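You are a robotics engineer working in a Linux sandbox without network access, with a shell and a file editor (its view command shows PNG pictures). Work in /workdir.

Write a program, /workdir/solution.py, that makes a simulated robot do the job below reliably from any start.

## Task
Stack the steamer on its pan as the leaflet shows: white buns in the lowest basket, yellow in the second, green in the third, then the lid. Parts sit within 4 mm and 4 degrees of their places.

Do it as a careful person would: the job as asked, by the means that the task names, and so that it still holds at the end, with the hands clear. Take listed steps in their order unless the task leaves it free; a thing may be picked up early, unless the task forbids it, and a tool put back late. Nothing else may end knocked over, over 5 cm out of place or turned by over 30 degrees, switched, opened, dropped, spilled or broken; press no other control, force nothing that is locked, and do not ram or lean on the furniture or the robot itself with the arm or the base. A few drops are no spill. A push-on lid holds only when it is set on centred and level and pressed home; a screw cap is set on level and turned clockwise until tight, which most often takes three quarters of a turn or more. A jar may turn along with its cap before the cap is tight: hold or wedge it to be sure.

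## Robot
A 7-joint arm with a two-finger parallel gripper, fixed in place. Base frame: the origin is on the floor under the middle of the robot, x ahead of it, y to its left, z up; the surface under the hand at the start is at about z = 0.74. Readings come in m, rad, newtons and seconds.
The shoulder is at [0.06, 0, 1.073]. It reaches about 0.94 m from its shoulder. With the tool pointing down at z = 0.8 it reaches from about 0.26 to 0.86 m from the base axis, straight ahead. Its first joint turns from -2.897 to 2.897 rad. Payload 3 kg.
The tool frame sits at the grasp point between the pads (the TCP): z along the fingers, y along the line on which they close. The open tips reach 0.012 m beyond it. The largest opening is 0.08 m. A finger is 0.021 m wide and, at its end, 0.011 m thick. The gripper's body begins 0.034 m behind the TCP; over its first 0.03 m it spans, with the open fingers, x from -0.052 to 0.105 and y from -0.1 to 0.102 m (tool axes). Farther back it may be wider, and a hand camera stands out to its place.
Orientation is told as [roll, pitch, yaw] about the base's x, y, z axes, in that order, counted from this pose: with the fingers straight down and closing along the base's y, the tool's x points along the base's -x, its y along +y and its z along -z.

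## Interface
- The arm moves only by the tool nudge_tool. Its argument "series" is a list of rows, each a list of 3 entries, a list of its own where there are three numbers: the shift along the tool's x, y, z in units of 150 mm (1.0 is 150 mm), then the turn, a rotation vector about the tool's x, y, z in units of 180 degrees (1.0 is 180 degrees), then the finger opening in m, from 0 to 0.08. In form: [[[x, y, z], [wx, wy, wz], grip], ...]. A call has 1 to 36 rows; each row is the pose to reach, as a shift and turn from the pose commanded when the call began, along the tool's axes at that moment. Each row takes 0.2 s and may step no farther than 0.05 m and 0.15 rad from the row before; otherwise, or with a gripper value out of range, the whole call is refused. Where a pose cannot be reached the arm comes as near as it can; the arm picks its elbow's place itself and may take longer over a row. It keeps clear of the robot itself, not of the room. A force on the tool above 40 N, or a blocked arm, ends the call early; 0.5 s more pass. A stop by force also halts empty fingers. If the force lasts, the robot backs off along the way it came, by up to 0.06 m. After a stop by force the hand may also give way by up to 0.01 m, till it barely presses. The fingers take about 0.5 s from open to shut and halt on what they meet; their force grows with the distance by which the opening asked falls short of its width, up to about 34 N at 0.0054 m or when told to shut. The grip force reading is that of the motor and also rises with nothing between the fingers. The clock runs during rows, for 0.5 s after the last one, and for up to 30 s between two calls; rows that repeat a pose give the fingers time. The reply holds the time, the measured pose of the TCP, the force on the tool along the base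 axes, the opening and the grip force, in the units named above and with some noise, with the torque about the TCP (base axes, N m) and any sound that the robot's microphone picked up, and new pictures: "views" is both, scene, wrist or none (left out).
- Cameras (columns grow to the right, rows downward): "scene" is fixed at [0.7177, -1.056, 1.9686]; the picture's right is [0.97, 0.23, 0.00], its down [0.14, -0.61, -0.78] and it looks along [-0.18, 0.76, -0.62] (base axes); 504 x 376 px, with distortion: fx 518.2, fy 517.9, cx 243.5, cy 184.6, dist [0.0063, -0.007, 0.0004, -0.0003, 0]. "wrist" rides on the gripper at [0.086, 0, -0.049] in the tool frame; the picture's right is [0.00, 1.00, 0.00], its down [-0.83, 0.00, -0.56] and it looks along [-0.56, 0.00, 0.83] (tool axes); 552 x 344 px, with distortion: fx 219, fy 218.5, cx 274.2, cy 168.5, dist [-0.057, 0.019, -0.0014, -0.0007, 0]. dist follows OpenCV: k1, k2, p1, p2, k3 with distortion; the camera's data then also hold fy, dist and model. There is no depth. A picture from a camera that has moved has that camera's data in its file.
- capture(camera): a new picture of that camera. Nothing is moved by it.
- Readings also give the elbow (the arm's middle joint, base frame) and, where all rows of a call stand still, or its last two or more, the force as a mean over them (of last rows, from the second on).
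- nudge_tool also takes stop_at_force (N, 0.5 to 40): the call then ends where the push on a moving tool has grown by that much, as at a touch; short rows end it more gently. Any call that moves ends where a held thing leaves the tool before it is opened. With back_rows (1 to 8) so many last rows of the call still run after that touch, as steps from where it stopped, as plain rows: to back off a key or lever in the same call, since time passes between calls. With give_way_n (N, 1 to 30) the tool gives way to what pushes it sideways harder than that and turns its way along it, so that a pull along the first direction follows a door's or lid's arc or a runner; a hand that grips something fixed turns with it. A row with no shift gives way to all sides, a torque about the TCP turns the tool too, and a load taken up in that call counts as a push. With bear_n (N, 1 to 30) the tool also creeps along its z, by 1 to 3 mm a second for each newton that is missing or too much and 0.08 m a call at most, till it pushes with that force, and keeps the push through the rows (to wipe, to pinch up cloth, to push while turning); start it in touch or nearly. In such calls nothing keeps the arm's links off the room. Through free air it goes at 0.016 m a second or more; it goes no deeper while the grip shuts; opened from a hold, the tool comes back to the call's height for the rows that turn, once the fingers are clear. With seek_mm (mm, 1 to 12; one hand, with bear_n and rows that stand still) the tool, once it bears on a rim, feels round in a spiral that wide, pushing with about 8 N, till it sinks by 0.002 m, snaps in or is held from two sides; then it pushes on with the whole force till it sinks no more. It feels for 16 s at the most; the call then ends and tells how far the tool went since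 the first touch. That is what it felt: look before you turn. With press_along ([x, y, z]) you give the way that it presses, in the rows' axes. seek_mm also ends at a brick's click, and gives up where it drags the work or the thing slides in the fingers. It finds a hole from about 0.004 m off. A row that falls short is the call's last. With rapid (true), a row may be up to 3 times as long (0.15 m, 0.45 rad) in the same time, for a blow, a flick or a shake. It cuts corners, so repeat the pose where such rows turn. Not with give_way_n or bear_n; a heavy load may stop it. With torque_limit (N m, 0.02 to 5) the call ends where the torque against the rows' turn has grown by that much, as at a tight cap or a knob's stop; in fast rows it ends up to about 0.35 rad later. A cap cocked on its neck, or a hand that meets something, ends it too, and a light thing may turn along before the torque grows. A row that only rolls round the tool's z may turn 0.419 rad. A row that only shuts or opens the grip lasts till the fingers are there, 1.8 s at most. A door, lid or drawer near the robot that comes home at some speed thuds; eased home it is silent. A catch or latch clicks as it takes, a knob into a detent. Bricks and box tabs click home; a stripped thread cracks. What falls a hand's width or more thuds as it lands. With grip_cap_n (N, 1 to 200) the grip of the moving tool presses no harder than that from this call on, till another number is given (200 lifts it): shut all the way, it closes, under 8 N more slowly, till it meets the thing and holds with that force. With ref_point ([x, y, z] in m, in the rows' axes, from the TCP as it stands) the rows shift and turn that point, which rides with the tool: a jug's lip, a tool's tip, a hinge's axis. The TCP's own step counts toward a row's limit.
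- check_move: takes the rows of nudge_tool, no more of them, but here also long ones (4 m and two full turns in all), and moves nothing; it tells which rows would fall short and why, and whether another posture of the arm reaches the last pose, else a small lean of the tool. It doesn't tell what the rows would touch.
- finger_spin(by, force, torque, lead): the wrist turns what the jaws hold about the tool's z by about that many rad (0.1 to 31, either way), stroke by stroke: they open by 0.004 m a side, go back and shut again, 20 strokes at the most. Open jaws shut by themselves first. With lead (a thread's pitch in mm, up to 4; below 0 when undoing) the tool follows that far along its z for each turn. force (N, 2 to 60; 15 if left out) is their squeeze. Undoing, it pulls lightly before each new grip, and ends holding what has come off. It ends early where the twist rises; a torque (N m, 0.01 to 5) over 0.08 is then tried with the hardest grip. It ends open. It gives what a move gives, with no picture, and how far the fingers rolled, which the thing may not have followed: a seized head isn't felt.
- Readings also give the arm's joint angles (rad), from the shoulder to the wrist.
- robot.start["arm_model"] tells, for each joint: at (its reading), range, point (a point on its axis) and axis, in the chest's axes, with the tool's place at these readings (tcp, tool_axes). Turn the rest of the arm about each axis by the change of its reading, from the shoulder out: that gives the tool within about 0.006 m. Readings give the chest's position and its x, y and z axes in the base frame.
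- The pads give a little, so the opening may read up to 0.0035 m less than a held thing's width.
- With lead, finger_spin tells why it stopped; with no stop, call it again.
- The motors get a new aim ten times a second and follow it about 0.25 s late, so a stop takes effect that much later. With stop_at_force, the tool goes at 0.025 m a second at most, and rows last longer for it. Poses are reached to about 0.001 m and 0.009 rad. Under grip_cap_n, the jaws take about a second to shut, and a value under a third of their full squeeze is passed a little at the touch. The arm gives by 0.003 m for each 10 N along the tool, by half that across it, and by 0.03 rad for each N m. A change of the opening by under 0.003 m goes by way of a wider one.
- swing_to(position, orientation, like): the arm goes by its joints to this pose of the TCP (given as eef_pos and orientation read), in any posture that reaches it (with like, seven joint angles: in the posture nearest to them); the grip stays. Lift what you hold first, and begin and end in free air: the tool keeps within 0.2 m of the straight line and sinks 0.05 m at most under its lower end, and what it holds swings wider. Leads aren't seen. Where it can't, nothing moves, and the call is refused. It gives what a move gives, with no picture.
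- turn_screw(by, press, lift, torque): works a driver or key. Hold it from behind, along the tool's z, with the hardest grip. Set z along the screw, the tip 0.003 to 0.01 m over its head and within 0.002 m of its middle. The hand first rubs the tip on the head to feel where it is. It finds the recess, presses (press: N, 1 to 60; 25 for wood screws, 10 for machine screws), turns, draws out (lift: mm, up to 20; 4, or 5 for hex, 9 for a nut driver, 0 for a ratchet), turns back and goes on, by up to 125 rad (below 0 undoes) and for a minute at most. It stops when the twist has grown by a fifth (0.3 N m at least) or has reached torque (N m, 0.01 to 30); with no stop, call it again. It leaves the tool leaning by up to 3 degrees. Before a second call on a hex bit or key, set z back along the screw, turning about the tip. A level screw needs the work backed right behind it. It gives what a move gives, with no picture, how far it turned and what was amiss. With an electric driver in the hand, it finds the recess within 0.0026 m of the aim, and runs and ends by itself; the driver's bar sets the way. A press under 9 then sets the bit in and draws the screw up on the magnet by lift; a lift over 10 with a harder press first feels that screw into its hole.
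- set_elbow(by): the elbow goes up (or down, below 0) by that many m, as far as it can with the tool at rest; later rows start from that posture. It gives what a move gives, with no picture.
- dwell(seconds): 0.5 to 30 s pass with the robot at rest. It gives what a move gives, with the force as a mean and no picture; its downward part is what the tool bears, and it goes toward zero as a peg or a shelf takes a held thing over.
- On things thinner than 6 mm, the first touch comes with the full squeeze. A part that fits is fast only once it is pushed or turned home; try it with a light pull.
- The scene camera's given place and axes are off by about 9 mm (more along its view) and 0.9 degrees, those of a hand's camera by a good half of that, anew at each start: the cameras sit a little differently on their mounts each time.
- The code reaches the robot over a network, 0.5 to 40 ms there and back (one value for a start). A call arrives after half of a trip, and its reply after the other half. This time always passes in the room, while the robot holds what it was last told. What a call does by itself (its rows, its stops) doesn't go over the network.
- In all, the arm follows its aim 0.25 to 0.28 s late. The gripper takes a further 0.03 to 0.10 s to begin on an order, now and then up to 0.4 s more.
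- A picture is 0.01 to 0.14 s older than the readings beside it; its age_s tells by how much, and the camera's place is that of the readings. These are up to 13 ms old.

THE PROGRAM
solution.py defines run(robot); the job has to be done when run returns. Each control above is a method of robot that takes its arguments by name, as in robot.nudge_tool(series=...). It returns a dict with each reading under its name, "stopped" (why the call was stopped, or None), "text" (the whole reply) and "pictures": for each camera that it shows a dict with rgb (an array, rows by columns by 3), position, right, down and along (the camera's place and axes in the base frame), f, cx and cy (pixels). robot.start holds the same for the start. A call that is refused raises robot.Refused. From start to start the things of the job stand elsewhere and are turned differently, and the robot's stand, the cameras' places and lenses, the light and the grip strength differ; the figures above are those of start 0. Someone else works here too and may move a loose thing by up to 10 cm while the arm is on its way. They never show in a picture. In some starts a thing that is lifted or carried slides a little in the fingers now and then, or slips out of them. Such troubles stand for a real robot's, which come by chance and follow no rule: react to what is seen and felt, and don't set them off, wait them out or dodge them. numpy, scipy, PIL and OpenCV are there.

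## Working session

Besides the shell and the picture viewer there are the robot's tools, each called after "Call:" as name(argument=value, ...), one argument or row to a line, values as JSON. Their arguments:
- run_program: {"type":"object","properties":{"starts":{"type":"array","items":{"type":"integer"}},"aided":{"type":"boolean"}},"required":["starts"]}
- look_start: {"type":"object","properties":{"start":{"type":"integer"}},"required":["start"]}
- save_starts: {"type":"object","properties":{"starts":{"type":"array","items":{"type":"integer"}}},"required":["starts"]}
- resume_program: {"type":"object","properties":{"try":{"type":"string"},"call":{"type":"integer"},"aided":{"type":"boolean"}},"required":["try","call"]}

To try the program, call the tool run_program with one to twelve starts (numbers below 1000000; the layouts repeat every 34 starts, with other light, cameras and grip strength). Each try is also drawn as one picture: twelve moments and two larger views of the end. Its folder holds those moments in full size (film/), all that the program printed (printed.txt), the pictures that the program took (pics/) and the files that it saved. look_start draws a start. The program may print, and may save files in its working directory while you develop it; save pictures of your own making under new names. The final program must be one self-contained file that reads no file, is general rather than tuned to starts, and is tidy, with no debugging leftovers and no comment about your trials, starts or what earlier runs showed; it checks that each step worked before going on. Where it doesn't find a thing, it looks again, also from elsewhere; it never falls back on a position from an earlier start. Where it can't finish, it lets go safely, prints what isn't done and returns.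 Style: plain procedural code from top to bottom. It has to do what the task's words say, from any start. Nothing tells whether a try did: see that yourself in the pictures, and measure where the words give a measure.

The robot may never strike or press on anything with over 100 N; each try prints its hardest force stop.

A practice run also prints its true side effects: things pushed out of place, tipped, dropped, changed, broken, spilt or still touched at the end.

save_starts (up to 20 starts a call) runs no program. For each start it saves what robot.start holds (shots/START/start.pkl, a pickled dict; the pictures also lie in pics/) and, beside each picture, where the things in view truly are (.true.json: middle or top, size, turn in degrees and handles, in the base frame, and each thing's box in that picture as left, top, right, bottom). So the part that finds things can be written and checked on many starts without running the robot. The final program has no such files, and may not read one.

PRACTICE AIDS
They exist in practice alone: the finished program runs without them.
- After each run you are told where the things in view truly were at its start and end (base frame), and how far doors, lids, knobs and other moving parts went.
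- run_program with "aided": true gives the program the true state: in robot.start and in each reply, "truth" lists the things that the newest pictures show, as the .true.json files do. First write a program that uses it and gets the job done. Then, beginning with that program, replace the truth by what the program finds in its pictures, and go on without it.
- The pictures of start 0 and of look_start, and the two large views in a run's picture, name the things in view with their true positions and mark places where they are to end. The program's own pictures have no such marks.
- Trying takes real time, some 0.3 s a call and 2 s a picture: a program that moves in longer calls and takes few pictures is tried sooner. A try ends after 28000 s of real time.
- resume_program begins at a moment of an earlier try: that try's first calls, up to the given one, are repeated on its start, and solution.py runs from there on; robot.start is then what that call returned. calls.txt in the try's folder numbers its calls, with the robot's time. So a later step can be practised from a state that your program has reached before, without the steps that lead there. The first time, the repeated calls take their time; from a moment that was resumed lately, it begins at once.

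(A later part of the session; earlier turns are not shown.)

```bash
cd /workdir; cat src/b_see.py
```

```text
# ---------------------------------------------------------------- pictures

def make_view(picture, tcp, opening):
    """A hand camera picture as log brightness and colour ratios, with the fingers masked."""
    rgb = picture["rgb"].astype(np.float32)
    log = np.log(rgb + 6)
    left, _, right = np.linalg.svd(np.array([picture[k] for k in ("right", "down", "along")]).T)
    axes = left @ right
    tool = axes @ np.array([[0, 1, 0], [-CAMERA_ALONG[2], 0, CAMERA_ALONG[0]], CAMERA_ALONG])
    view = {
        "tool": tool,
        "rgb": rgb,
        "given": (tcp + tool @ CAMERA_AT, axes),
        "lens": np.array([[picture["f"], 0, picture["cx"]], [0, picture["fy"], picture["cy"]], [0, 0, 1]]),
        "dist": np.array(picture["dist"], float),
        "light": np.log(rgb.mean(axis=2) + 6),
        "red": log[..., 0] - log[..., 1],
        "yellow": log[..., 1] - log[..., 2],
        "glare": (rgb.max(axis=2) > 250).astype(np.float32),
    }
    free = np.zeros(rgb.shape[:2], np.uint8)
    free[2:-2, 2:-2] = 1
    for side in (-1, 1):
        corners = [(x, side * (opening / 2 + y), z) for x in (-0.014, 0.014)
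                   for y, z in ((-0.003, 0.015), (0.014, 0.015), (-0.003, -0.05), (0.034, -0.05))]
        pixels = project(view, tcp + np.array(corners) @ tool.T)
        cv2.fillConvexPoly(free, cv2.convexHull(np.round(pixels).astype(np.int32)), 0)
    view["free"] = free.astype(np.float32)
    return view


def camera(view, mount=None):
    """Place and axes of the camera, corrected by the measured error of its mount."""
    mount = world["mount"] if mount is None else mount
    place, axes = view["given"]
    return place + axes @ mount[:3], axes @ turn(mount[3:])


def project(view, points, mount=None):
    place, axes = camera(view, mount)
    local = (points - place) @ axes
    depth = np.maximum(local[..., 2], 1e-3)
    x, y = np.clip(local[..., 0] / depth, -4, 4), np.clip(local[..., 1] / depth, -4, 4)
    k1, k2, p1, p2, k3 = view["dist"]
    r2 = x * x + y * y
    scale = 1 + np.minimum(r2, 3) * (k1 + np.minimum(r2, 3) * (k2 + np.minimum(r2, 3) * k3))
    bent = np.stack([x * scale + 2 * p1 * x * y + p2 * (r2 + 2 * x * x),
                     y * scale + p1 * (r2 + 2 * y * y) + 2 * p2 * x * y], -1)
    return bent * np.diag(view["lens"])[:2] + view["lens"][:2, 2]


def sample(image, pixels):
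    flat = pixels.reshape(-1, 2)
    values = ndimage.map_coordinates(image, [flat[:, 1], flat[:, 0]], order=1)
    return values.reshape(pixels.shape[:-1])


def plane_grid(middle, half, step, axes=np.eye(3)):
    """Points of a square patch of a plane; rows run along its y, columns along its x."""
    ticks = np.arange(-round(half / step), round(half / step) + 1) * step
    return middle + ticks[None, :, None] * axes[:, 0] + ticks[:, None, None] * axes[:, 1]


def patch(middle, half, axes=np.eye(3)):
    """Places to try, a millimetre apart."""
    return plane_grid(middle, half, 0.001, axes).reshape(-1, 3)


def flatten(view, grid, *channels):
    """The picture's channels as they would lie on the grid's plane."""
    pixels = project(view, grid).astype(np.float32)
    return [cv2.remap(view[name], pixels, None, cv2.INTER_LINEAR, borderMode=cv2.BORDER_REPLICATE)
            for name in channels]


def blur(image, sigma):
    return cv2.GaussianBlur(image, (0, 0), sigma)


def ring_mean(image, inner, outer, step, weight=None):
    """Mean over a ring round each cell, optionally weighted by a function of the angle."""
    ticks = np.arange(-int(outer / step) - 1, int(outer / step) + 2) * step
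    x, y = np.meshgrid(ticks, ticks)
    ring = ((np.hypot(x, y) >= inner) & (np.hypot(x, y) <= outer)).astype(np.float32)
    kernel = ring / ring.sum() * (weight(np.arctan2(y, x)) if weight else 1)
    return cv2.filter2D(image, -1, kernel.astype(np.float32))


def peaks(score, least, size):
    cells = np.argwhere((score == ndimage.maximum_filter(score, size)) & (score > least))
    return sorted(map(tuple, cells), key=lambda cell: -score[cell])


def tan_share(red, yellow):
    """How much a colour is that of bamboo, from 0 to 1."""
    return np.clip((yellow - 0.16) / 0.14, 0, 1) * np.clip((1.05 - yellow) / 0.15, 0, 1) * (red > -0.03)


def bun_colour(view, pixels):
    """The kind of bun that has the colour seen at these pixels, if any."""
    plain = sample(view["glare"], pixels) < 0.1
    pixels = pixels[plain] if plain.mean() > 0.15 else pixels
    red, yellow = (np.median(sample(view[name], pixels)) for name in ("red", "yellow"))
    if yellow < 0.3:
        return "white" if abs(red) < 0.17 else None
    if red < 0.02:
        return "green" if yellow > 0.38 else None
    return "yellow" if yellow > 0.75 and red < 0.45 else None


# ---------------------------------------------------------------- finding things from above

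def spot_things(view, level):
    """Rough places of the pan, baskets, lid and buns that stand at this level: (kind, place, score)."""
    step = 0.0025
    eye = camera(view)[0]
    half = min(0.6, 1.25 * (eye[2] - level))
    found = []

    def layer(height):
        grid = plane_grid(np.array([eye[0], eye[1], level + height]), half, step)
        return (grid, *flatten(view, grid, "light", "red", "yellow", "free"))

    def note(kind, point, score):
        if apart(point, eye) < half and apart(point, (0, 0)) > 0.25:
            found.append((kind, np.array([point[0], point[1], level]), float(score)))

    grid, light, red, yellow, free = layer(BASKET_H)
    tan = tan_share(red, yellow) * free
    score = ring_mean(tan, 0.071, 0.080, step) - 0.7 * ring_mean(tan + 0.5 - 0.5 * free, 0.085, 0.092, step)
    hollow = 1 - ring_mean(tan, 0, 0.066, step)
    for cell in peaks(score * (hollow > 0.25), 0.45, 31):
        note("basket", grid[cell], score[cell])

    grid, light, red, yellow, free = layer(LID_H)
    tan = tan_share(red, yellow) * free
    filled = ring_mean(tan, 0, 0.072, step)
    score = filled - ring_mean(tan + 0.5 - 0.5 * free, 0.079, 0.088, step)
    for cell in peaks(score * (filled > 0.85), 0.45, 31):
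        note("lid", grid[cell], score[cell])

    grid, light, red, yellow, free = layer(PAN_H)
    gy, gx = np.gradient(blur(light, 0.7))
    power = gx * gx + gy * gy + 0.03 ** 2
    grey = free * (blur(yellow, 1) < 0.25)
    score = (ring_mean(grey * (gx * gx - gy * gy) / power, 0.072, 0.083, step, lambda a: np.cos(2 * a))
             + ring_mean(grey * 2 * gx * gy / power, 0.072, 0.083, step, lambda a: np.sin(2 * a)))
    for cell in peaks(score * (ring_mean(grey, 0.06, 0.08, step) > 0.8), 0.3, 31):
        note("pan", grid[cell], score[cell])

    grid, light, red, yellow, free = layer(BUN_H / 2)
    whole = ring_mean(free, 0, BUN_R, step) > 0.95
    for channel, scale, kinds in ((yellow, 0.5, COLOURS[1:]), (light, 0.4, COLOURS[:1])):
        soft = blur(channel, 1)
        around = np.sort([np.roll(soft, (round(-y / step), round(-x / step)), (0, 1))
                          for x, y, _ in circle(0.034, 0, 12)], axis=0)
        inside = ring_mean(channel, 0, 0.019, step)
        rise = np.minimum(inside - around[-3], 2 * (inside - around[-2]) + 0.1) / scale
        for cell in peaks(np.where(whole & (rise > 0.3), ring_mean(channel, 0, BUN_R, step), -9), -8, 13):
            colour = bun_colour(view, project(view, grid[cell] + circle(0.011, 0, 16)))
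            if colour in kinds:
                note(colour, grid[cell], min(rise[cell], 1))
    return found


def mosaic(views, height, step):
    """Brightness on a level plane round the pan, blended from all views; NaN where unseen."""
    grid = plane_grid(world["pan"]["p"] + height * UP, 0.7, step)
    total, weights = 0, 0
    for view in views:
        view["inside"] = cv2.distanceTransform(view["free"].astype(np.uint8), cv2.DIST_L2, 3)
        light, inside = flatten(view, grid, "light", "inside")
        steepness = -unit(grid - camera(view)[0])[..., 2]
        weight = np.minimum(inside, 40) * steepness ** 8
        total, weights = total + weight * (light - np.median(view["light"])), weights + weight
    return grid, np.where(weights > 0.05, total / np.maximum(weights, 1e-6), np.nan).astype(np.float32)


def match_outline(views, edges, yaws, step):
    """Best (score, place, yaw) of a shape given by edges: (height, brighter point, darker point)."""
    margin = int(0.3 / step)
    layers = {height: mosaic(views, height, step) for height in {edge[0] for edge in edges}}
    grid = layers[edges[0][0]][0]
    padded = {height: np.pad(light, margin, constant_values=np.nan) for height, (_, light) in layers.items()}

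    def shifted(height, point, yaw):
        column, row = margin + np.round(turn_z(yaw)[:2, :2] @ point / step).astype(int)
        return padded[height][row:row + len(grid), column:column + len(grid)]

    best = (-1, None, None)
    for yaw in yaws:
        score = np.zeros(grid.shape[:2], np.float32)
        for height, bright, dark in edges:
            contrast = shifted(height, bright, yaw) - shifted(height, dark, yaw)
            score += cv2.patchNaNs(np.clip(contrast, -0.3, 0.3), 0.05)
        score = blur(score, 0.8) / (0.3 * len(edges))
        cell = np.unravel_index(score.argmax(), score.shape)
        if score[cell] > best[0]:
            best = (float(score[cell]), np.array([*grid[cell][:2], world["table"]]), float(yaw))
    return best


def find_tray(views):
    """The tray, by its dark square rim."""
    edges = [(TRAY_H, turn_z(side)[:2, :2] @ [TRAY_HALF + 0.005, along], turn_z(side)[:2, :2] @ [TRAY_HALF - 0.003, along])
             for side in np.arange(4) * np.pi / 2 for along in np.linspace(-0.095, 0.095, 7)]
    score, place, yaw = match_outline(views, edges, np.radians(np.arange(0, 90, 2)), 0.0025)
    return {"p": place, "R": turn_z(yaw), "score": score} if score > 0.6 else None


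def find_leaflet(views):
    """The middle of the leaflet's lower edge; the leaflet leans back along its x."""
    edges = [(0, np.array([0.008, along]), np.array([-0.008, along])) for along in np.linspace(-0.195, 0.195, 10)]
    for height, side in itertools.product((0, 0.025, 0.05, 0.075, 0.1), (-1, 1)):
        back = max(height * np.tan(LEAFLET_LEAN), 0.01)
        edges.append((height, np.array([back, side * (LEAFLET_HALF - 0.006)]),
                      np.array([back, side * (LEAFLET_HALF + 0.012)])))
    yaws = azimuth_of(world["pan"]["p"]) + np.radians(np.arange(-60, 61, 2))
    score, place, yaw = match_outline(views, edges, yaws, 0.005)
    return {"p": place, "R": turn_z(yaw), "score": score} if score > 0.6 else None
```

```bash
cd /workdir; cat src/c_measure.py
```

```text
# ---------------------------------------------------------------- measuring from close by

def moved_by(place, axes, change):
    """A pose after a shift and a turn (six numbers, base axes)."""
    return place + change[:3], turn(change[3:]) @ axes


def find_holes(view, place, axes):
    """Pixels of the dark holes in a liner that lies about at this basket pose."""
    step = 0.0005
    grid = plane_grid(place + LINER_H * axes[:, 2], 0.085, step, axes)
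    light, yellow, free = flatten(view, grid, "light", "yellow", "free")
    paper = blur(light - 0.5 * yellow, 2.8)
    dark = blur(paper, 6.5) - paper
    holes = []
    for row, column in peaks(dark * ndimage.minimum_filter(free, 17), 0.03, 13):
        around = np.array([column, row]) + circle(0.006 / step, 0, 16)[:, :2]
        if around.min() < 0 or around.max() > len(grid) - 1:
            continue
        ring = sample(paper, around)
        if ring.min() - paper[row, column] < max(0.06, 0.8 * np.ptp(ring)) or sample(yellow, around).mean() > 0.4:
            continue
        point = grid[row, column].copy()
        for axis, (a, b, c) in enumerate((dark[row, column - 1:column + 2], dark[row - 1:row + 2, column])):
            point += axes[:, axis] * step * (a - c) / (2 * (a - 2 * b + c))
        holes.append(point)
    return project(view, np.array(holes).reshape(-1, 3))


def on_liner(view, pixels, place, axes):
    """Where the pixels' rays meet the liner, in the basket's own x and y."""
    eye, camera_axes = camera(view)
    flat = cv2.undistortPointsIter(pixels.reshape(-1, 1, 2), view["lens"], view["dist"], None, None, (3, 20, 1e-8))
    rays = np.c_[flat.reshape(-1, 2), np.ones(len(pixels))] @ camera_axes.T @ axes
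    start = (eye - place) @ axes
    return (start + rays * (LINER_H - start[2]) / rays[:, 2:])[:, :2]


def pair_holes(view, pixels, place, axes, within):
    """The liner's holes that were seen, and their pixels."""
    gaps = np.linalg.norm(on_liner(view, pixels, place, axes)[:, None] - LINER_HOLES[:, :2], axis=2)
    close = gaps.min(axis=1) < within
    return LINER_HOLES[gaps.argmin(axis=1)[close]], pixels[close]


def fit_liner(view, pixels, place, axes):
    """Refine a basket's pose on the holes seen: (holes that fit, place, axes)."""
    for within in (0.005, 0.003, 0.0015):
        holes, seen = pair_holes(view, pixels, place, axes, within)
        if len(holes) < 7:
            return 0, place, axes

        def errors(change):
            p, R = moved_by(place, axes, change)
            return np.r_[(project(view, p + holes @ R.T) - seen).ravel(), change[3:]]

        change = least_squares(errors, np.zeros(6), loss="soft_l1", f_scale=0.5, x_scale=0.01, max_nfev=25).x
        place, axes = moved_by(place, axes, change)
    return len(pair_holes(view, pixels, place, axes, 0.0006)[0]), place, axes


def measure_basket(view, guesses, least=14):
    """A basket's full pose from its liner, starting from the nearest of some guessed poses."""
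    shifts = np.array(list(itertools.product(np.arange(-4, 5) * 0.003, repeat=2)))
    best = (0, None, None)
    for place, axes in guesses:
        pixels = find_holes(view, place, axes)
        if len(pixels) < least:
            continue
        points = on_liner(view, pixels, place, axes)[None] - shifts[:, None]
        tries = []
        for yaw in np.radians(np.arange(-30, 30, 5)):
            gaps = np.linalg.norm(points[:, :, None] - (LINER_HOLES @ turn_z(yaw).T)[:, :2], axis=3).min(axis=2)
            score = np.exp(-0.5 * (gaps / 0.0025) ** 2).sum(axis=1)
            tries += [(score[i], yaw, i) for i in np.argsort(-score)[:2]]
        for _, yaw, i in sorted(tries, reverse=True)[:4]:
            fit = fit_liner(view, pixels, place + axes[:, :2] @ shifts[i], axes @ turn_z(yaw))
            best = max(best, fit, key=lambda result: result[0])
        if best[0] >= max(least, 0.8 * len(pixels)):
            break
    if best[0] < least:
        return None
    count, place, axes = fit_liner(view, find_holes(view, *best[1:]), *best[1:])
    return (place, axes) if count >= least else None


def read_stitches(view, place, axes):
    """The liner repeats every 60 degrees; pick the turn that puts the stitches on the axes."""
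    eye = camera(view)[0]
    darkness = np.zeros(3)
    for sixth, quarter in itertools.product(range(3), range(4)):
        angle = sixth * np.pi / 3 + quarter * np.pi / 2
        across = np.radians(np.arange(-10, 10.1, 0.5))
        collar = RIM_R * heading(angle + across)[:, None] + np.linspace(0.038, 0.048, 5)[:, None] * UP
        points = place + collar @ axes.T
        pixels = project(view, points)
        if unit(eye - points[20, 2]) @ axes @ heading(angle) > 0.2 and sample(view["free"], pixels).min() > 0.5:
            light = sample(view["light"], pixels).mean(axis=1)
            darkness[sixth] = max(darkness[sixth], min(light[:8].mean(), light[-8:].mean()) - light[14:27].mean())
    return axes @ turn_z(darkness.argmax() * np.pi / 3) if darkness.max() > 0.04 else None


def edges_in(view, tint, signed=True):
    """The picture's edges: how fast a tint fades along the columns and rows, and whether the sign counts."""
    bright = ndimage.maximum_filter(view["rgb"].mean(axis=2), 9) + 6
    rows, columns = np.gradient(blur(view["rgb"] @ np.float32(TINTS[tint]), 0.7))
    free = ndimage.minimum_filter(view["free"], 3)
    return -columns * free / bright, -rows * free / bright, signed


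def edge_strength(edges, pixels, normals):
    strength = sample(edges[0], pixels) * normals[..., 0] + sample(edges[1], pixels) * normals[..., 1]
    return strength if edges[2] else np.abs(strength)


def outline(view, shapes, place, axes):
    """The points of some shapes that lie on their outlines in the picture, and the normals there."""
    normals = circle(1, 0)[:, :2]
    points = [shape[(project(view, place + shape @ axes.T) @ normals.T).argmax(axis=0)] for shape in shapes]
    return np.concatenate(points), np.tile(normals, (len(shapes), 1))


def outline_score(view, edges, shapes, places, axes):
    """How well the outlines lie on edges at each of the places, up to 1."""
    points, normals = outline(view, shapes, places.mean(axis=0), axes)
    pixels = project(view, places[:, None] + points @ axes.T)
    return np.tanh(edge_strength(edges, pixels, normals) / 0.04).mean(axis=1)


def fit_outline(view, edges, shapes, place, axes, freedoms=np.eye(6)[:2]):
    """Refine a pose on the edges nearby: (place, axes, share of the outline that fits).

    Each freedom is a shift and a turn, six numbers.
    """
    share = 0.0
    for half in (10, 7):
        offsets = np.arange(-half, half + 1) / 4
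        points, normals = outline(view, shapes, place, axes)
        pixels = project(view, place + points @ axes.T)
        beside = np.array([-1.5, 0, 1.5])[:, None, None, None] * (normals[:, None, ::-1] * [1, -1])
        across = pixels[:, None] + offsets[:, None] * normals[:, None]
        strength = edge_strength(edges, across + beside, normals[:, None]).mean(axis=0)
        top = strength.argmax(axis=1)
        free = sample(view["free"], across).min(axis=1) > 0.99
        clear = free & (top > 0) & (top < 2 * half) & (strength.max(axis=1) > 0.008)
        if clear.sum() < 12:
            return place, axes, 0.0
        aim = ((pixels * normals).sum(axis=1) + offsets[top])[clear]

        def errors(amounts):
            p, R = moved_by(place, axes, amounts @ freedoms)
            misses = (project(view, p + points[clear] @ R.T) * normals[clear]).sum(axis=1) - aim
            return np.r_[misses, amounts @ freedoms * [100, 100, 100, 5, 5, 5]]

        fit = least_squares(errors, np.zeros(len(freedoms)), loss="cauchy", f_scale=0.8, x_scale=0.01, max_nfev=25)
        place, axes = moved_by(place, axes, fit.x @ freedoms)
        share = np.sum(np.abs(fit.fun[:-6]) < 1.2) / free.sum()
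    return place, axes, share


def find_outline(view, edges, shapes, place, axes, reach, freedoms=np.eye(6)[:2]):
    """Search along the first two freedoms, then fit along all."""
    places = patch(place, reach, freedoms[:2, :3].T)
    return fit_outline(view, edges, shapes, places[outline_score(view, edges, shapes, places, axes).argmax()], axes, freedoms)


def pleat_score(view, places):
    """How clearly the pleats of an upright bun show at each of the places, up to about 0.6."""
    radii = np.arange(0.007, 0.0211, 0.002)
    heights = np.interp(radii, *BUN_PROFILE[:3:-1].T)
    points = np.array([circle(r, h, 4 * PLEATS) @ turn_z(PLEAT_TWIST * r).T for r, h in zip(radii, heights)])
    facing = (unit(points - BUN_WAIST * UP) * unit(camera(view)[0] - places.mean(axis=0) - points)).sum(axis=-1) > 0.25
    pixels = project(view, places[:, None, None] + points)
    light = sample(view["light"], pixels)
    ripple = np.tanh((light - (np.roll(light, 2, -1) + np.roll(light, -2, -1)) / 2) / 0.04)
    ripple *= facing * (sample(view["free"], pixels) > 0.5)
    in_step = np.abs((ripple * 1j ** np.arange(4 * PLEATS)).sum(axis=(1, 2)))
    return in_step / np.sqrt(facing.sum() * ((ripple ** 2).sum(axis=(1, 2)) + 0.02 * facing.sum()))


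def bun_shape(upright):
    return [np.concatenate([circle(radius, height if upright else BUN_H - height) for radius, height in BUN_PROFILE])]


def bun_surface():
    return np.concatenate([circle(radius, height) for radius, height in BUN_PROFILE])


def middle_of(bun):
    return bun["p"] + BUN_WAIST * bun["R"][:, 2]


def is_toppled(thing):
    return thing["kind"] in COLOURS and tilt_of(thing["R"]) > 0.5


def resting(spots, axes):
    """The places of a bun with these axes that rests with its middle over the spots."""
    return spots - ((bun_surface() - BUN_WAIST * UP) @ axes[2]).min() * UP - BUN_WAIST * axes[:, 2]


def fit_bun(view, colour, spots, turns):
    """The bun that fits best over one of the spots, at one of the turns: (bun, share of its outline that fits)."""
    faint = colour == "white" and spots[0, 2] > world["table"] + 0.008
    edges, shapes, tries = edges_in(view, colour, signed=not faint), [bun_surface()], []
    for axes in turns:
        places = resting(spots, axes)
        score = outline_score(view, edges, shapes, places, axes)
        if faint and tilt_of(axes) == 0:
            score += pleat_score(view, places)
        tries.append((score.max(), places[score.argmax()], axes))
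    fits = [fit_outline(view, edges, shapes, place, axes) for _, place, axes in sorted(tries, key=lambda t: -t[0])[:6]]
    place, axes, share = max(fits, key=lambda fit: fit[2])
    bun = {"kind": colour, "p": place, "R": axes}
    return bun, share if bun_colour(view, project(view, middle_of(bun) + circle(0.011, 0, 16))) == colour else 0.0


def measure_bun(view, colour, spots, likely=np.eye(3)):
    """A bun that lies over one of the spots, upright or toppled, or None."""
    bun, share = fit_bun(view, colour, spots, [likely])
    pleats = pleat_score(view, patch(bun["p"], 0.002)).max() if not is_toppled(bun) else 0
    view_log.append((round(float(share), 2), round(float(pleats), 2)))
    if share > 0.85 or (share > 0.3 and pleats > 0.27):
        return bun
    turns = [np.eye(3)] + [axes for tilt in BUN_RESTS for axes in all_turns(24 if tilt < 3 else 1, turn([0, tilt, 0]))]
    other, other_share = fit_bun(view, colour, spots, turns)
    view_log[-1] += (round(float(other_share), 2), round(np.degrees(tilt_of(other["R"]))), round(np.degrees(np.arctan2(other["R"][1, 2], other["R"][0, 2]))))
    if max(share, other_share) < 0.6:
        return None
    return other if other_share > share + 0.1 else bun


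def buns_in(view, basket, colour):
    """The buns that lie in a basket. No hole of the liner shows where one lies."""
    holes = pair_holes(view, find_holes(view, basket["p"], basket["R"]), basket["p"], basket["R"], 0.0015)[1]
    spots = patch(basket["p"] + LINER_H * UP, 0.05)
    middles = project(view, spots + BUN_H / 2 * UP)
    size = 0.015 * view["lens"][0, 0] / np.linalg.norm(spots - camera(view)[0], axis=1)
    covered = np.linalg.norm(middles[:, None] - holes, axis=2).min(axis=1, initial=np.inf) > size
    spots = spots[covered & (np.linalg.norm((spots - basket["p"])[:, :2], axis=1) < 0.05)]
    buns = []
    while len(spots) and (bun := measure_bun(view, colour, spots)):
        buns.append(bun)
        spots = spots[np.linalg.norm((spots - middle_of(bun))[:, :2], axis=1) > 0.04]
    return buns


def measure_pan(view, place, reach):
    """The pan's place from its rim, or None."""
    rims = [circle(RIM_R, PAN_H, 144), circle(0.0775, PAN_H, 144)]
    place, _, share = find_outline(view, edges_in(view, "white", signed=False), rims, place, np.eye(3), reach)
    log("pan", place, share)
    return place if share > 0.4 else None


def read_handles(view, place):
    """The pan's axes, with x along its handles and away from the robot."""
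    bar = np.array([[HANDLE_R, y, HANDLE_H] for y in np.linspace(-0.016, 0.016, 7)])
    legs = np.array([[x, side * 0.025, HANDLE_H] for x in (0.092, 0.094, 0.096) for side in (-1, 1)])
    points = np.r_[bar, legs]
    across = np.r_[np.tile([0.007, 0, 0], (len(bar), 1)), np.tile([0, 0.007, 0], (len(legs), 1))]
    yaws = np.radians(np.arange(0, 360, 0.5))
    turns = Rotation.from_rotvec(yaws[:, None] * UP).as_matrix().transpose(0, 2, 1)
    light = [sample(view["light"], project(view, place + (points + k * across) @ turns)) for k in (-1, 0, 1)]
    darkness = np.clip(np.minimum(light[0], light[2]) - light[1], -0.3, 1).mean(axis=1)
    darkness = ndimage.gaussian_filter1d(darkness[:360] + darkness[360:], 2, mode="wrap")
    yaw = yaws[darkness.argmax()]
    log("handles", np.degrees(yaw), darkness.max())
    return turn_z(yaw if heading(yaw) @ place > 0 else yaw + np.pi) if darkness.max() > 0.15 else None


def measure_lid(view, place, axes, reach, freedoms=np.eye(6)[:2]):
    """The lid's pose from its outline, turned as its weave runs, or None."""
    shape = [np.r_[circle(LID_R, 0), circle(LID_R, LID_H)]]
    place, axes, share = find_outline(view, edges_in(view, "yellow"), shape, place, axes, reach, freedoms)
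    log("lid", place, np.degrees(tilt_of(axes)), share)
    return (place, read_weave(view, place, axes)) if share > 0.55 else None


def read_weave(view, place, axes):
    """The lid's axes, turned by up to 45 degrees so that they run along its weave."""
    step = 0.0005
    grid = plane_grid(place + LID_H * axes[:, 2], 0.065, step, axes)
    light, free = flatten(view, grid, "light", "free")
    local = (grid - place) @ axes
    radius = np.hypot(local[..., 0], local[..., 1])
    woven = (radius > 0.028) & (radius < 0.062) & (ndimage.minimum_filter(free, 9) > 0.5)
    detail = np.clip(blur(light, 1) - blur(light, 5), -0.08, 0.08)[woven]

    def stripes(angle):
        bins = np.round(local[woven] @ heading(angle) / (2 * step)).astype(int) + 80
        return np.sum(np.bincount(bins, detail) ** 2 / (np.bincount(bins) + 20))

    yaws = np.radians(np.arange(-44.75, 45, 0.5))
    return axes @ turn_z(max(yaws, key=lambda yaw: stripes(yaw) + stripes(yaw + np.pi / 2)))
```

```bash
cd /workdir; cat src/d_move.py src/e_survey.py
```

```text
# ---------------------------------------------------------------- the arm and what it could touch

def angle_about(axis, start, end):
    return np.arctan2((np.cross(start, end) * axis).sum(-1), (start * end).sum(-1))


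def posture(places, axes):
    """Joint angles with the elbow up, and the span from shoulder to wrist, for arrays of tool poses."""
    upper, lower = np.hypot(UPPER_ARM, ELBOW_KINK), np.hypot(FOREARM, ELBOW_KINK)
    fingers = axes[..., 2]
    flange = places - WRIST_BACK * fingers - arm["shoulder"]
    guide = unit(flange * [1, 1, 0])
    for _ in range(6):
        aside = unit((guide * fingers).sum(-1, keepdims=True) * fingers - guide)
        wrist = flange + WRIST_ASIDE * aside
        span, outward = np.linalg.norm(wrist, axis=-1), unit(wrist * [1, 1, 0])
        at_wrist = np.arccos(np.clip((span ** 2 + lower ** 2 - upper ** 2) / (2 * span * lower), -1, 1))
        slope = np.arcsin(wrist[:, 2] / span) - at_wrist - np.arctan(ELBOW_KINK / FOREARM)
        guide = unit(outward * np.maximum(np.cos(slope), 0.25)[:, None] + UP * np.sin(slope)[:, None])
    forearm = outward * np.cos(slope)[:, None] + UP * np.sin(slope)[:, None]
    at_shoulder = np.arccos(np.clip((span ** 2 + upper ** 2 - lower ** 2) / (2 * span * upper), -1, 1))
    forward = np.arccos(wrist[:, 2] / span) - at_shoulder - np.arctan(ELBOW_KINK / UPPER_ARM)
    hinge = np.cross(fingers, aside)
    joints = np.c_[np.arctan2(wrist[:, 1], wrist[:, 0]), forward, np.zeros(len(places)), np.pi / 2 - slope - forward,
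                   angle_about(forearm, np.cross(UP, outward), hinge), angle_about(hinge, forearm, fingers),
                   wrap(angle_about(fingers, aside, axes[..., 0]) + np.pi / 4) - np.pi / 4]
    return joints, span


def reachable(joints, span):
    from_mast = np.linalg.norm(limbs_at(joints)[2][..., :2] - MAST, axis=2) - FOREARM_BALLS[:, 3]
    in_range = (joints > JOINTS_MIN) & (joints < JOINTS_MAX)
    return (span > SPAN_MIN) & (span < SPAN_MAX) & in_range.all(axis=1) & (from_mast.min(axis=1) > MAST_R)


def avoid(joints):
    """Remember a posture that ended badly."""
    arm["failed"] = arm["failed"][-7:] + [joints]


def ill_luck(joints):
    """A cost for postures like those that ended badly."""
    return sum(2.5 * np.maximum(1 - np.abs(joints - failed).max(axis=1) / 0.5, 0) for failed in arm["failed"])


def limbs_at(joints):
    """The tool's places and axes, and the middles of the forearm's balls, at these joint angles."""
    upper = Rotation.from_euler("ZYZ", joints[:, :3]).as_matrix()
    bent = upper @ Rotation.from_euler("Y", joints[:, 3:4]).as_matrix()
    wrist = arm["shoulder"] + upper @ [ELBOW_KINK, 0, UPPER_ARM] + bent @ [-ELBOW_KINK, 0, FOREARM]
    forearm = bent @ Rotation.from_euler("Z", joints[:, 4:5]).as_matrix()
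    hand = forearm @ Rotation.from_euler("Y", joints[:, 5:6]).as_matrix()
    return (wrist + hand @ [-WRIST_ASIDE, 0, WRIST_BACK], hand @ Rotation.from_euler("Z", joints[:, 6:]).as_matrix(),
            wrist[:, None] + FOREARM_BALLS[:, :3] @ forearm.transpose(0, 2, 1))


def finger_points(openings):
    """Points on the tips and outer faces of the fingers at each opening, in the tool's axes."""
    profile = [(0, 0.012), (0.006, 0.012), (0.0117, 0.012), (0.0117, 0.004), (0.017, -0.004)]
    profile += [(0.022, z) for z in (-0.004, -0.014, -0.024)]
    return np.array([(x, side * (opening / 2 + y), z) for opening in openings for side in (-1, 1)
                     for y, z in profile for x in np.array([-1, 0, 1]) * (0.0095 if z > 0 else 0.0105)])


def load_balls():
    """Balls in the tool's axes that cover what the hand holds."""
    held = arm["held"]
    if held is None:
        return np.zeros((0, 4))
    if held["kind"] in COLOURS:
        points, radius = circle(0.012, 0.0125, 6), 0.0125
    else:
        points, radius = np.r_[circle(0.07, 0.01, 16), circle(0.04, 0.01, 8), circle(0.072, 0.03, 16)], 0.01
    return np.c_[held["p"] + points @ held["R"].T, np.full(len(points), radius)]


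def rings_of(thing):
    """A thing as upright rings: (x, y, inner radius, outer radius, top)."""
    x, y, z = thing["p"]
    if is_toppled(thing):
        return [(*middle_of(thing)[:2], -1, BUN_R, middle_of(thing)[2] + BUN_R)]
    if thing["kind"] in COLOURS:
        return [(x, y, -1, BUN_R, z + 0.022), (x, y, -1, 0.018, z + BUN_H)]
    if thing["kind"] == "lid":
        return [(x, y, -1, LID_R, z + LID_H), (x, y, -1, KNOB_R, z + KNOB_H)]
    if thing["kind"] == "basket":
        return [(x, y, -1, 0.075, z + LINER_H), (x, y, 0.068, RIM_R, z + BASKET_SEAT),
                (x, y, 0.0765, RIM_R, z + BASKET_H)]
    if "R" not in thing:
        return [(x, y, -1, HANDLE_R + 0.006, z + PAN_H)]
    handles = [thing["p"] + side * 0.085 * thing["R"][:, 0] for side in (-1, 1)]
    return [(x, y, -1, RIM_R, z + PAN_H)] + [(h[0], h[1], -1, 0.033, z + HANDLE_H + 0.005) for h in handles]


def without(things, *left_out):
    return [thing for thing in things if not any(thing is other for other in left_out)]


def obstacles(*left_out, levels=0):
    """Rings for all things but those left out; levels raises the stack to that many baskets."""
    things = without(world["loose"] + world["stack"] + world["laid"], *left_out)
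    rings = [ring for thing in things for ring in rings_of(thing)]
    if world["pan"]:
        rings += rings_of(world["pan"])
        if levels > len(world["stack"]):
            x, y, z = world["pan"]["p"]
            rings.append((x, y, -1, RIM_R, z + PAN_H + levels * BASKET_SEAT))
    return np.array(rings).reshape(-1, 5)


def outside(a, b):
    """Distance from a corner, given the distances from its two faces."""
    return np.where((a > 0) & (b > 0), np.hypot(a, b), np.maximum(a, b))


def gap_to(points, rings, within=0.12):
    """Distance of points from the rings, the tray and the leaflet; far rings are left out."""
    flat = points.reshape(-1, 3)
    low, high = flat.min(axis=0), flat.max(axis=0)
    off = np.linalg.norm(rings[:, :2] - np.clip(rings[:, :2], low[:2], high[:2]), axis=1)
    rings = rings[(off < rings[:, 3] + within) & (low[2] < rings[:, 4] + within)]
    radius = np.hypot(points[..., 0, None] - rings[:, 0], points[..., 1, None] - rings[:, 1])
    gap = outside(np.maximum(rings[:, 2] - radius, radius - rings[:, 3]), points[..., 2, None] - rings[:, 4])
    gap = gap.min(axis=-1, initial=within)
    if world["tray"]:
        local = (points - world["tray"]["p"]) @ world["tray"]["R"]
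        beyond = np.abs(local[..., :2]).max(-1) - TRAY_HALF
        gap = np.minimum(gap, outside(np.abs(beyond + 0.004) - 0.006, local[..., 2] - TRAY_H))
        gap = np.minimum(gap, outside(beyond, local[..., 2] - TRAY_FLOOR))
    if world["leaflet"]:
        x, y, z = np.moveaxis((points - world["leaflet"]["p"]) @ world["leaflet"]["R"], -1, 0)
        in_front = outside(z * np.sin(LEAFLET_LEAN) - x * np.cos(LEAFLET_LEAN), z - LEAFLET_H)
        gap = np.minimum(gap, outside(in_front, np.abs(y) - LEAFLET_HALF) - 0.004)
    return gap


def clearance(places, axes, joints, openings, rings, loaded=False):
    """The least gap round the fingers, hand and forearm at each pose."""
    balls = np.r_[HAND_BALLS, load_balls()] if loaded else HAND_BALLS
    fingers, corners, middles = (places[:, None] + points @ axes.transpose(0, 2, 1)
                                 for points in (finger_points(openings), HAND_CORNERS, balls[:, :3]))
    lowest = np.c_[corners[..., 2], middles[:, :len(HAND_BALLS), 2] - HAND_BALLS[:, 3]]
    return np.c_[gap_to(fingers, rings, within=0.03),
                 gap_to(corners, rings * [1, 1, 0, 1, 1] - [0, 0, 1, 0, 0], within=0.03),
                 gap_to(middles, rings, within=0.09) - balls[:, 3],
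                 gap_to(limbs_at(joints)[2], rings) - FOREARM_BALLS[:, 3],
                 lowest - world["table"]].min(axis=1)


def pull_in_reach(place, axes, margin=0.015):
    """The place, shifted towards or away from the shoulder until the arm reaches it with ease."""
    outward = unit((place - arm["shoulder"]) * [1, 1, 0])
    for _ in range(3):
        span = posture(place[None], axes[None])[1][0]
        place = place + outward * (np.clip(span, SPAN_MIN + margin, SPAN_MAX - margin) - span)
    return place


# ---------------------------------------------------------------- moving

def take_reading(reply):
    arm["t"] = reply["t"]  # dev
    arm["p"] = np.array(reply["eef_pos"], float)
    arm["R"] = Rotation.from_euler("xyz", reply["orientation"]).as_matrix() @ TOOL_DOWN
    arm["width"], arm["joints"] = reply["grip_width"], np.array(reply["joint angles"], float)


def command(control, aim, **arguments):
    """Carry out a move to the aimed pose and check that nothing fell. Returns why it stopped early, or None."""
    reply = control(**arguments)
    take_reading(reply)
    held, stopped = arm["held"], reply["stopped"]
    arm["aim"] = (arm["p"], arm["R"]) if stopped or np.linalg.norm(aim[0] - arm["p"]) > 0.005 else aim
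    if stopped: log("stopped", stopped[:90], arm["p"], reply["contact_force"], arguments.get("stop_at_force"))
    if not stopped and np.linalg.norm(aim[0] - arm["p"]) > 0.003: log("SHORT", arm["p"] - aim[0], reply["text"][:200])
    if held and (arm["width"] < 0.5 * held["width"] or "left the tool" in (stopped or "")):
        arm["held"] = None
        raise Trouble(f"the {name_of(held['kind'])} slipped out")
    return stopped


def photo():
    """A hand camera picture, taken once the arm has come to rest."""
    command(arm["robot"].dwell, arm["aim"], seconds=0.5)
    view = make_view(arm["robot"].capture(camera="wrist")["pictures"]["wrist"], arm["p"], arm["width"])
    arm["R"] = view["tool"]
    return view


def name_of(kind):
    return f"{kind} bun" if kind in COLOURS else kind


def glide(place, axes, step=0.025, force=None):
    """Move a short way in a straight line; with force, stop at a touch. Returns why it stopped, or None."""
    start, start_axes = arm["aim"]
    shift, spin = (place - start) @ start_axes, Rotation.from_matrix(start_axes.T @ axes).as_rotvec()
    count = min(int(max(np.linalg.norm(shift) / step, np.linalg.norm(spin) / 0.1)) + 1, 35)
    rows = [[(share * shift / 0.15).tolist(), (share * spin / np.pi).tolist(), arm["grip"]]
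            for share in np.r_[np.arange(1, count + 1) / count, 1]]
    return command(arm["robot"].nudge_tool, (place, axes), series=rows, **({"stop_at_force": force} if force else {}))


def creep(place, axes, step, force):
    """A guarded move; a second, slow try tells a touch from a jolt. True if something is in the way."""
    return bool(glide(place, axes, step, force) and glide(place, axes, 0.001, force))


def set_grip(opening, cap=None):
    arm["grip"] = float(opening)
    rows = [[[0, 0, 0], [0, 0, 0], arm["grip"]]] * 3
    command(arm["robot"].nudge_tool, arm["aim"], series=rows, **({"grip_cap_n": cap} if cap else {}))


def raised(place, axes, height, radii):
    """The place lifted to a height, its distance from the shoulder kept within the radii and within reach."""
    radius = np.clip(apart(place, arm["shoulder"]), *radii)
    return pull_in_reach(arm["shoulder"] * [1, 1, 0] + radius * heading(azimuth_of(place)) + height * UP, axes, 0.002)


def spare_room(corners):
    """By how much a way through these postures is wider than it has to be; near its ends less will do."""
    joints = np.concatenate([np.linspace(a, b, int(np.abs(b - a).max() / 0.04) + 2) for a, b in zip(corners, corners[1:])])
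    places, axes, _ = limbs_at(joints)
    gaps = clearance(places, axes, joints, [arm["width"]], obstacles(), loaded=True)
    needed = np.full(len(gaps), 0.025)
    for end in (0, -1):
        needed = np.minimum(needed, gaps[end] - 0.002 + 0.15 * np.linalg.norm(places - places[end], axis=1))
    return (gaps - needed).min()


def plan_path(place, axes):
    """The lowest clear way to a pose, as postures to swing through: up, across and down again."""
    goal = posture(place[None], axes[None])[0][0]
    lowest = max(arm["p"][2], place[2])
    best = (spare_room([arm["joints"], goal]), [goal])
    for height in np.arange(lowest, max(lowest + 0.01, world["table"] + 0.46), 0.04):
        for radii in ((0, 1), (0.42, 0.68), (0.5, 0.55)):
            if best[0] >= 0:
                return best[1]
            poses = [(raised(p, R, height, limits), R) for p, R, limits in
                     ((arm["p"], arm["R"], (0, 1)), (arm["p"], arm["R"], radii), (place, axes, radii), (place, axes, (0, 1)))]
            joints, span = posture(*map(np.array, zip(*poses)))
            corners = [*joints[reachable(joints, span)], goal]
            best = max(best, (spare_room([arm["joints"]] + corners), corners), key=lambda option: option[0])
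    log("path", best[0], arm["p"], place)
    if best[0] < -0.015:
        raise Trouble("there is no clear way")
    return best[1]


def swing(place, axes, joints):
    orientation = Rotation.from_matrix(axes @ TOOL_DOWN).as_euler("xyz")
    try:
        stopped = command(arm["robot"].swing_to, (place, axes), position=place.tolist(),
                          orientation=orientation.tolist(), like=joints.tolist())
    except arm["robot"].Refused as refusal:
        log("REFUSED", refusal, joints)
        stopped = "refused"
    if stopped:
        avoid(joints)
        raise Trouble("the arm was held up")


def travel(place, axes):
    """Go to a pose in free air and arrive with the elbow up."""
    corners = plan_path(place, axes)
    stops, last = [], arm["joints"]
    for corner in corners:
        if np.abs(corner - last).max() > 0.03:
            stops += list(np.linspace(last, corner, int(np.abs(corner - last)[:6].max()) + 2)[1:])
            last = corner
    for joints in stops[:-1]:
        places, poses, _ = limbs_at(joints[None])
        swing(places[0], poses[0], joints)
    swing(place, axes, corners[-1])


def roll_needed(joints):
    """How far the wrist has to roll from where it is."""
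    return np.abs(joints[:, 6] - arm["joints"][6])


def look_at(point, distance, leans, roll=None):
    """Picture of a point from the easiest free direction. The view is 25 degrees off the tool's axis."""
    axes = np.array([tool_axes(yaw, lean) for lean in leans for yaw in np.radians(np.arange(0, 360, 10))])
    sight = axes @ unit(CAMERA_ALONG + [0.19, 0, 0])
    eyes = point - distance * sight
    places = eyes - axes @ CAMERA_AT
    joints, span = posture(places, axes)
    clear = clearance(places, axes, joints, [OPEN], obstacles(), loaded=True) > 0.02
    cost = np.repeat(np.arange(len(leans)), 36) * 1.5 + 15 * np.maximum(0.3 - span, 0) + ill_luck(joints)
    cost += roll_needed(joints) if roll is None else np.abs(joints[:, 6] + roll)
    cost += np.where(reachable(joints, span) & clear, 0, np.inf)
    if world["stack"] and apart(point, world["pan"]["p"]) > RIM_R:
        line = point - sight[:, None] * np.linspace(0.03, distance, 8)[:, None]
        top = world["stack"][-1]["p"]
        cost += 10 * (gap_to(line, np.array([[*top[:2], -1, RIM_R, top[2] + BASKET_H]])).min(axis=1) < 0)
    if not np.isfinite(cost.min()):
        raise Trouble("there is no place to look from")
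    travel(places[cost.argmin()], axes[cost.argmin()])
    return photo()


# ---------------------------------------------------------------- the survey

def view_from(azimuth, radius):
    """A picture from high above, with the stack masked."""
    axes = tool_axes(azimuth, 0.33)
    place = arm["shoulder"] * [1, 1, 0] + radius * heading(azimuth) + (world["table"] + 0.43) * UP
    travel(pull_in_reach(place, axes), axes)
    view = photo()
    if world["stack"]:
        outline = np.r_[world["pan"]["p"] + circle(RIM_R, 0), world["stack"][-1]["p"] + circle(RIM_R + 0.003, BASKET_H)]
        cv2.fillConvexPoly(view["free"], cv2.convexHull(np.round(project(view, outline)).astype(np.int32)), 0)
    return view


def sweep(offset):
    """Pictures of the whole work place, which lies round the pan."""
    if world["pan"] is None:
        first = azimuth_of(arm["p"])
        for azimuth in np.clip(first + offset + np.radians([0, -40, 40, -80, 80, -120, 120]), -2.2, 2.2):
            pans = [place for kind, place, score in spot_things(view_from(azimuth, 0.49), world["table"])
                    if kind == "pan" and score > 0.58]
            if pans:
                world["pan"] = {"kind": "pan", "p": pans[0]}
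                break
        else:
            raise Trouble("the pan is not in sight")
    middle = azimuth_of(world["pan"]["p"]) + offset
    return [view_from(middle + np.radians(angle), radius) for angle, radius in
            ((-36, 0.49), (0, 0.49), (36, 0.49), (45, 0.66), (15, 0.66), (-15, 0.66), (-45, 0.66))]


def gather(views, within):
    """Sightings that agree from view to view, the surest first."""
    sightings = [(score, kind, place, unit(camera(view)[0] - place)[2] ** 8)
                 for view in views for kind, place, score in spot_things(view, world["table"])]
    groups = []
    for score, kind, place, weight in sorted(sightings, key=lambda sighting: -sighting[0] * sighting[3]):
        reach = within if kind in COLOURS else 2 * within
        group = next((g for g in groups if g["kind"] == kind and apart(g["p"], place) < reach), None)
        if group is None:
            groups.append({"kind": kind, "p": place, "R": np.eye(3), "weight": weight, "scores": [score]})
        else:
            group["weight"] += weight
            group["p"] = group["p"] + (place - group["p"]) * weight / group["weight"]
            group["scores"].append(score)
    for group in groups:
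        doubts = sum(kind == group["kind"] and apart(place, group["p"]) < 0.02 for kind, place in world["missed"])
        group["score"] = sum(sorted(group["scores"])[-3:]) / 3 * 0.6 ** doubts
    return sorted(groups, key=lambda group: -group["score"])


def support_at(place):
    """Height of what a bun at this place would rest on."""
    for thing in world["loose"] + world["stack"][-1:]:
        if thing["kind"] in ("basket", "lid") and apart(thing["p"], place) < 0.065:
            return thing["p"][2] + (LINER_H if thing["kind"] == "basket" else LID_H)
    tray = world["tray"]
    on_tray = tray and np.abs((place - tray["p"]) @ tray["R"]).max() < TRAY_HALF
    return world["table"] + (TRAY_FLOOR if on_tray else 0)


def still_needed(kind):
    if kind in COLOURS:
        return 3 - sum(bun["kind"] == kind for bun in world["laid"])
    return 3 - len(world["stack"]) if kind == "basket" else 1


def list_things(views, within=0.014):
    """Fill in the pan, tray, leaflet and the parts that are not yet stacked."""
    groups = gather(views, within)
    if not world["stack"]:
        pans = [group for group in groups if group["kind"] == "pan" and group["score"] > 0.3]
        world["pan"] = {"kind": "pan", "p": pans[0]["p"]} if pans else None
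        if not pans:
            raise Trouble("the pan is not in sight")
    world["tray"] = find_tray(views) or world["tray"]
    world["leaflet"] = find_leaflet(views) or world["leaflet"]
    measured = [thing for thing in world["loose"] if thing.get("measured")]
    world["loose"] = [thing for thing in world["loose"] if in_stack(thing)]
    for kind in ("basket", "lid") + COLOURS[::-1]:
        fitting = [group for group in groups if group["kind"] == kind and is_plausible(group)]
        world["loose"] += fitting[:max(still_needed(kind) - sum(thing["kind"] == kind for thing in world["loose"]), 0)]
    for thing in world["loose"]:
        if thing["kind"] in COLOURS and not in_stack(thing):
            thing["p"][2] = support_at(thing["p"])
        for before in measured:
            if before["kind"] == thing["kind"] and apart(before["p"], thing["p"]) < 0.008:
                thing.update(before)
    if world["mount"].any() and not world["area"]:
        world["area"] = [thing["p"][:2] for thing in world["loose"] if thing["score"] > 0.45]
    log_world(groups)


def is_plausible(thing):
    """Whether a sighting lies within reach and isn't a patch of something else."""
    place, leaflet = thing["p"], world["leaflet"]
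    if apart(place, arm["shoulder"]) > 0.98 or apart(place, world["pan"]["p"]) < RIM_R + 0.015 or thing["score"] < 0.15:
        return False
    if leaflet:
        behind, along, _ = (place - leaflet["p"]) @ leaflet["R"]
        if behind > -0.005 and abs(along) < LEAFLET_HALF + 0.3 * behind:
            return False
    if thing["kind"] in COLOURS and thing["score"] > 0.8:
        return True
    return all(apart(place, other["p"]) > (0.035 if other["kind"] in COLOURS else RIM_R) for other in world["loose"])


def guesses_round(place, axes=np.eye(3)):
    """Poses to start a search from, the likeliest first."""
    return [(place + shift, axes) for shift in np.r_[np.zeros((1, 3)), circle(0.022, 0, 6)]]


def calibrate():
    """Measure how the camera sits on the hand, and the table's height, from views of one liner."""
    basket = min(loose("basket"), key=lambda thing: abs(apart(thing["p"], arm["shoulder"]) - 0.52)
                 + max(0.45 - apart(thing["p"], MAST), 0))
    place, axes, looks = basket["p"], basket["R"], []
    for roll, lean, distance, aside in ((0, 0.4, 0.22, 0.12), (0, 0.4, 0.22, -0.12), (-1.3, 0.65, 0.17, 0),
                                        (0, -0.1, 0.17, 0), (1.3, 0.1, 0.2, 0), (2.6, 0.4, 0.16, 0)):
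        aim = place + LINER_H * UP + aside * heading(azimuth_of(place) + np.pi / 2)
        view = look_at(aim, distance, (lean, 0.3, 0.0), roll)
        pose = measure_basket(view, guesses_round(place, axes))
        if pose:
            looks.append((view, *pair_holes(view, find_holes(view, *pose), *pose, 0.001)))
            place, axes = np.r_[pose[0][:2], world["table"]], turn_z(yaw_of(pose[1]))

    def errors(x):
        misses = [project(view, x[6:9] + holes @ turn_z(x[9]).T, x[:6]) - seen for view, holes, seen in looks]
        return np.r_[np.concatenate(misses).ravel(), 30 * x[:6]]

    if len(looks) < 5:
        world["missed"].append(("basket", basket["p"]))
        raise Trouble("the basket is not where it was")
    fit = least_squares(errors, np.r_[np.zeros(6), place, yaw_of(axes)], loss="soft_l1", f_scale=0.3, x_scale=0.01)
    log("calibration", len(looks), fit.x, fit.fun.std())
    if fit.fun.std() > 0.25:
        raise Trouble("the views of the basket disagree")
    world["mount"], world["table"] = fit.x[:6], float(fit.x[8])


def loose(kind):
    things = [thing for thing in world["loose"] if thing["kind"] == kind]
    if not things:
        raise Trouble(f"no {name_of(kind)} is in sight")
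    return things


def survey(offset):
    if world["stack"]:
        inspect_buns()
    views = sweep(offset)
    if not world["mount"].any():
        list_things(views, within=0.022)
        calibrate()
    list_things(views)
```

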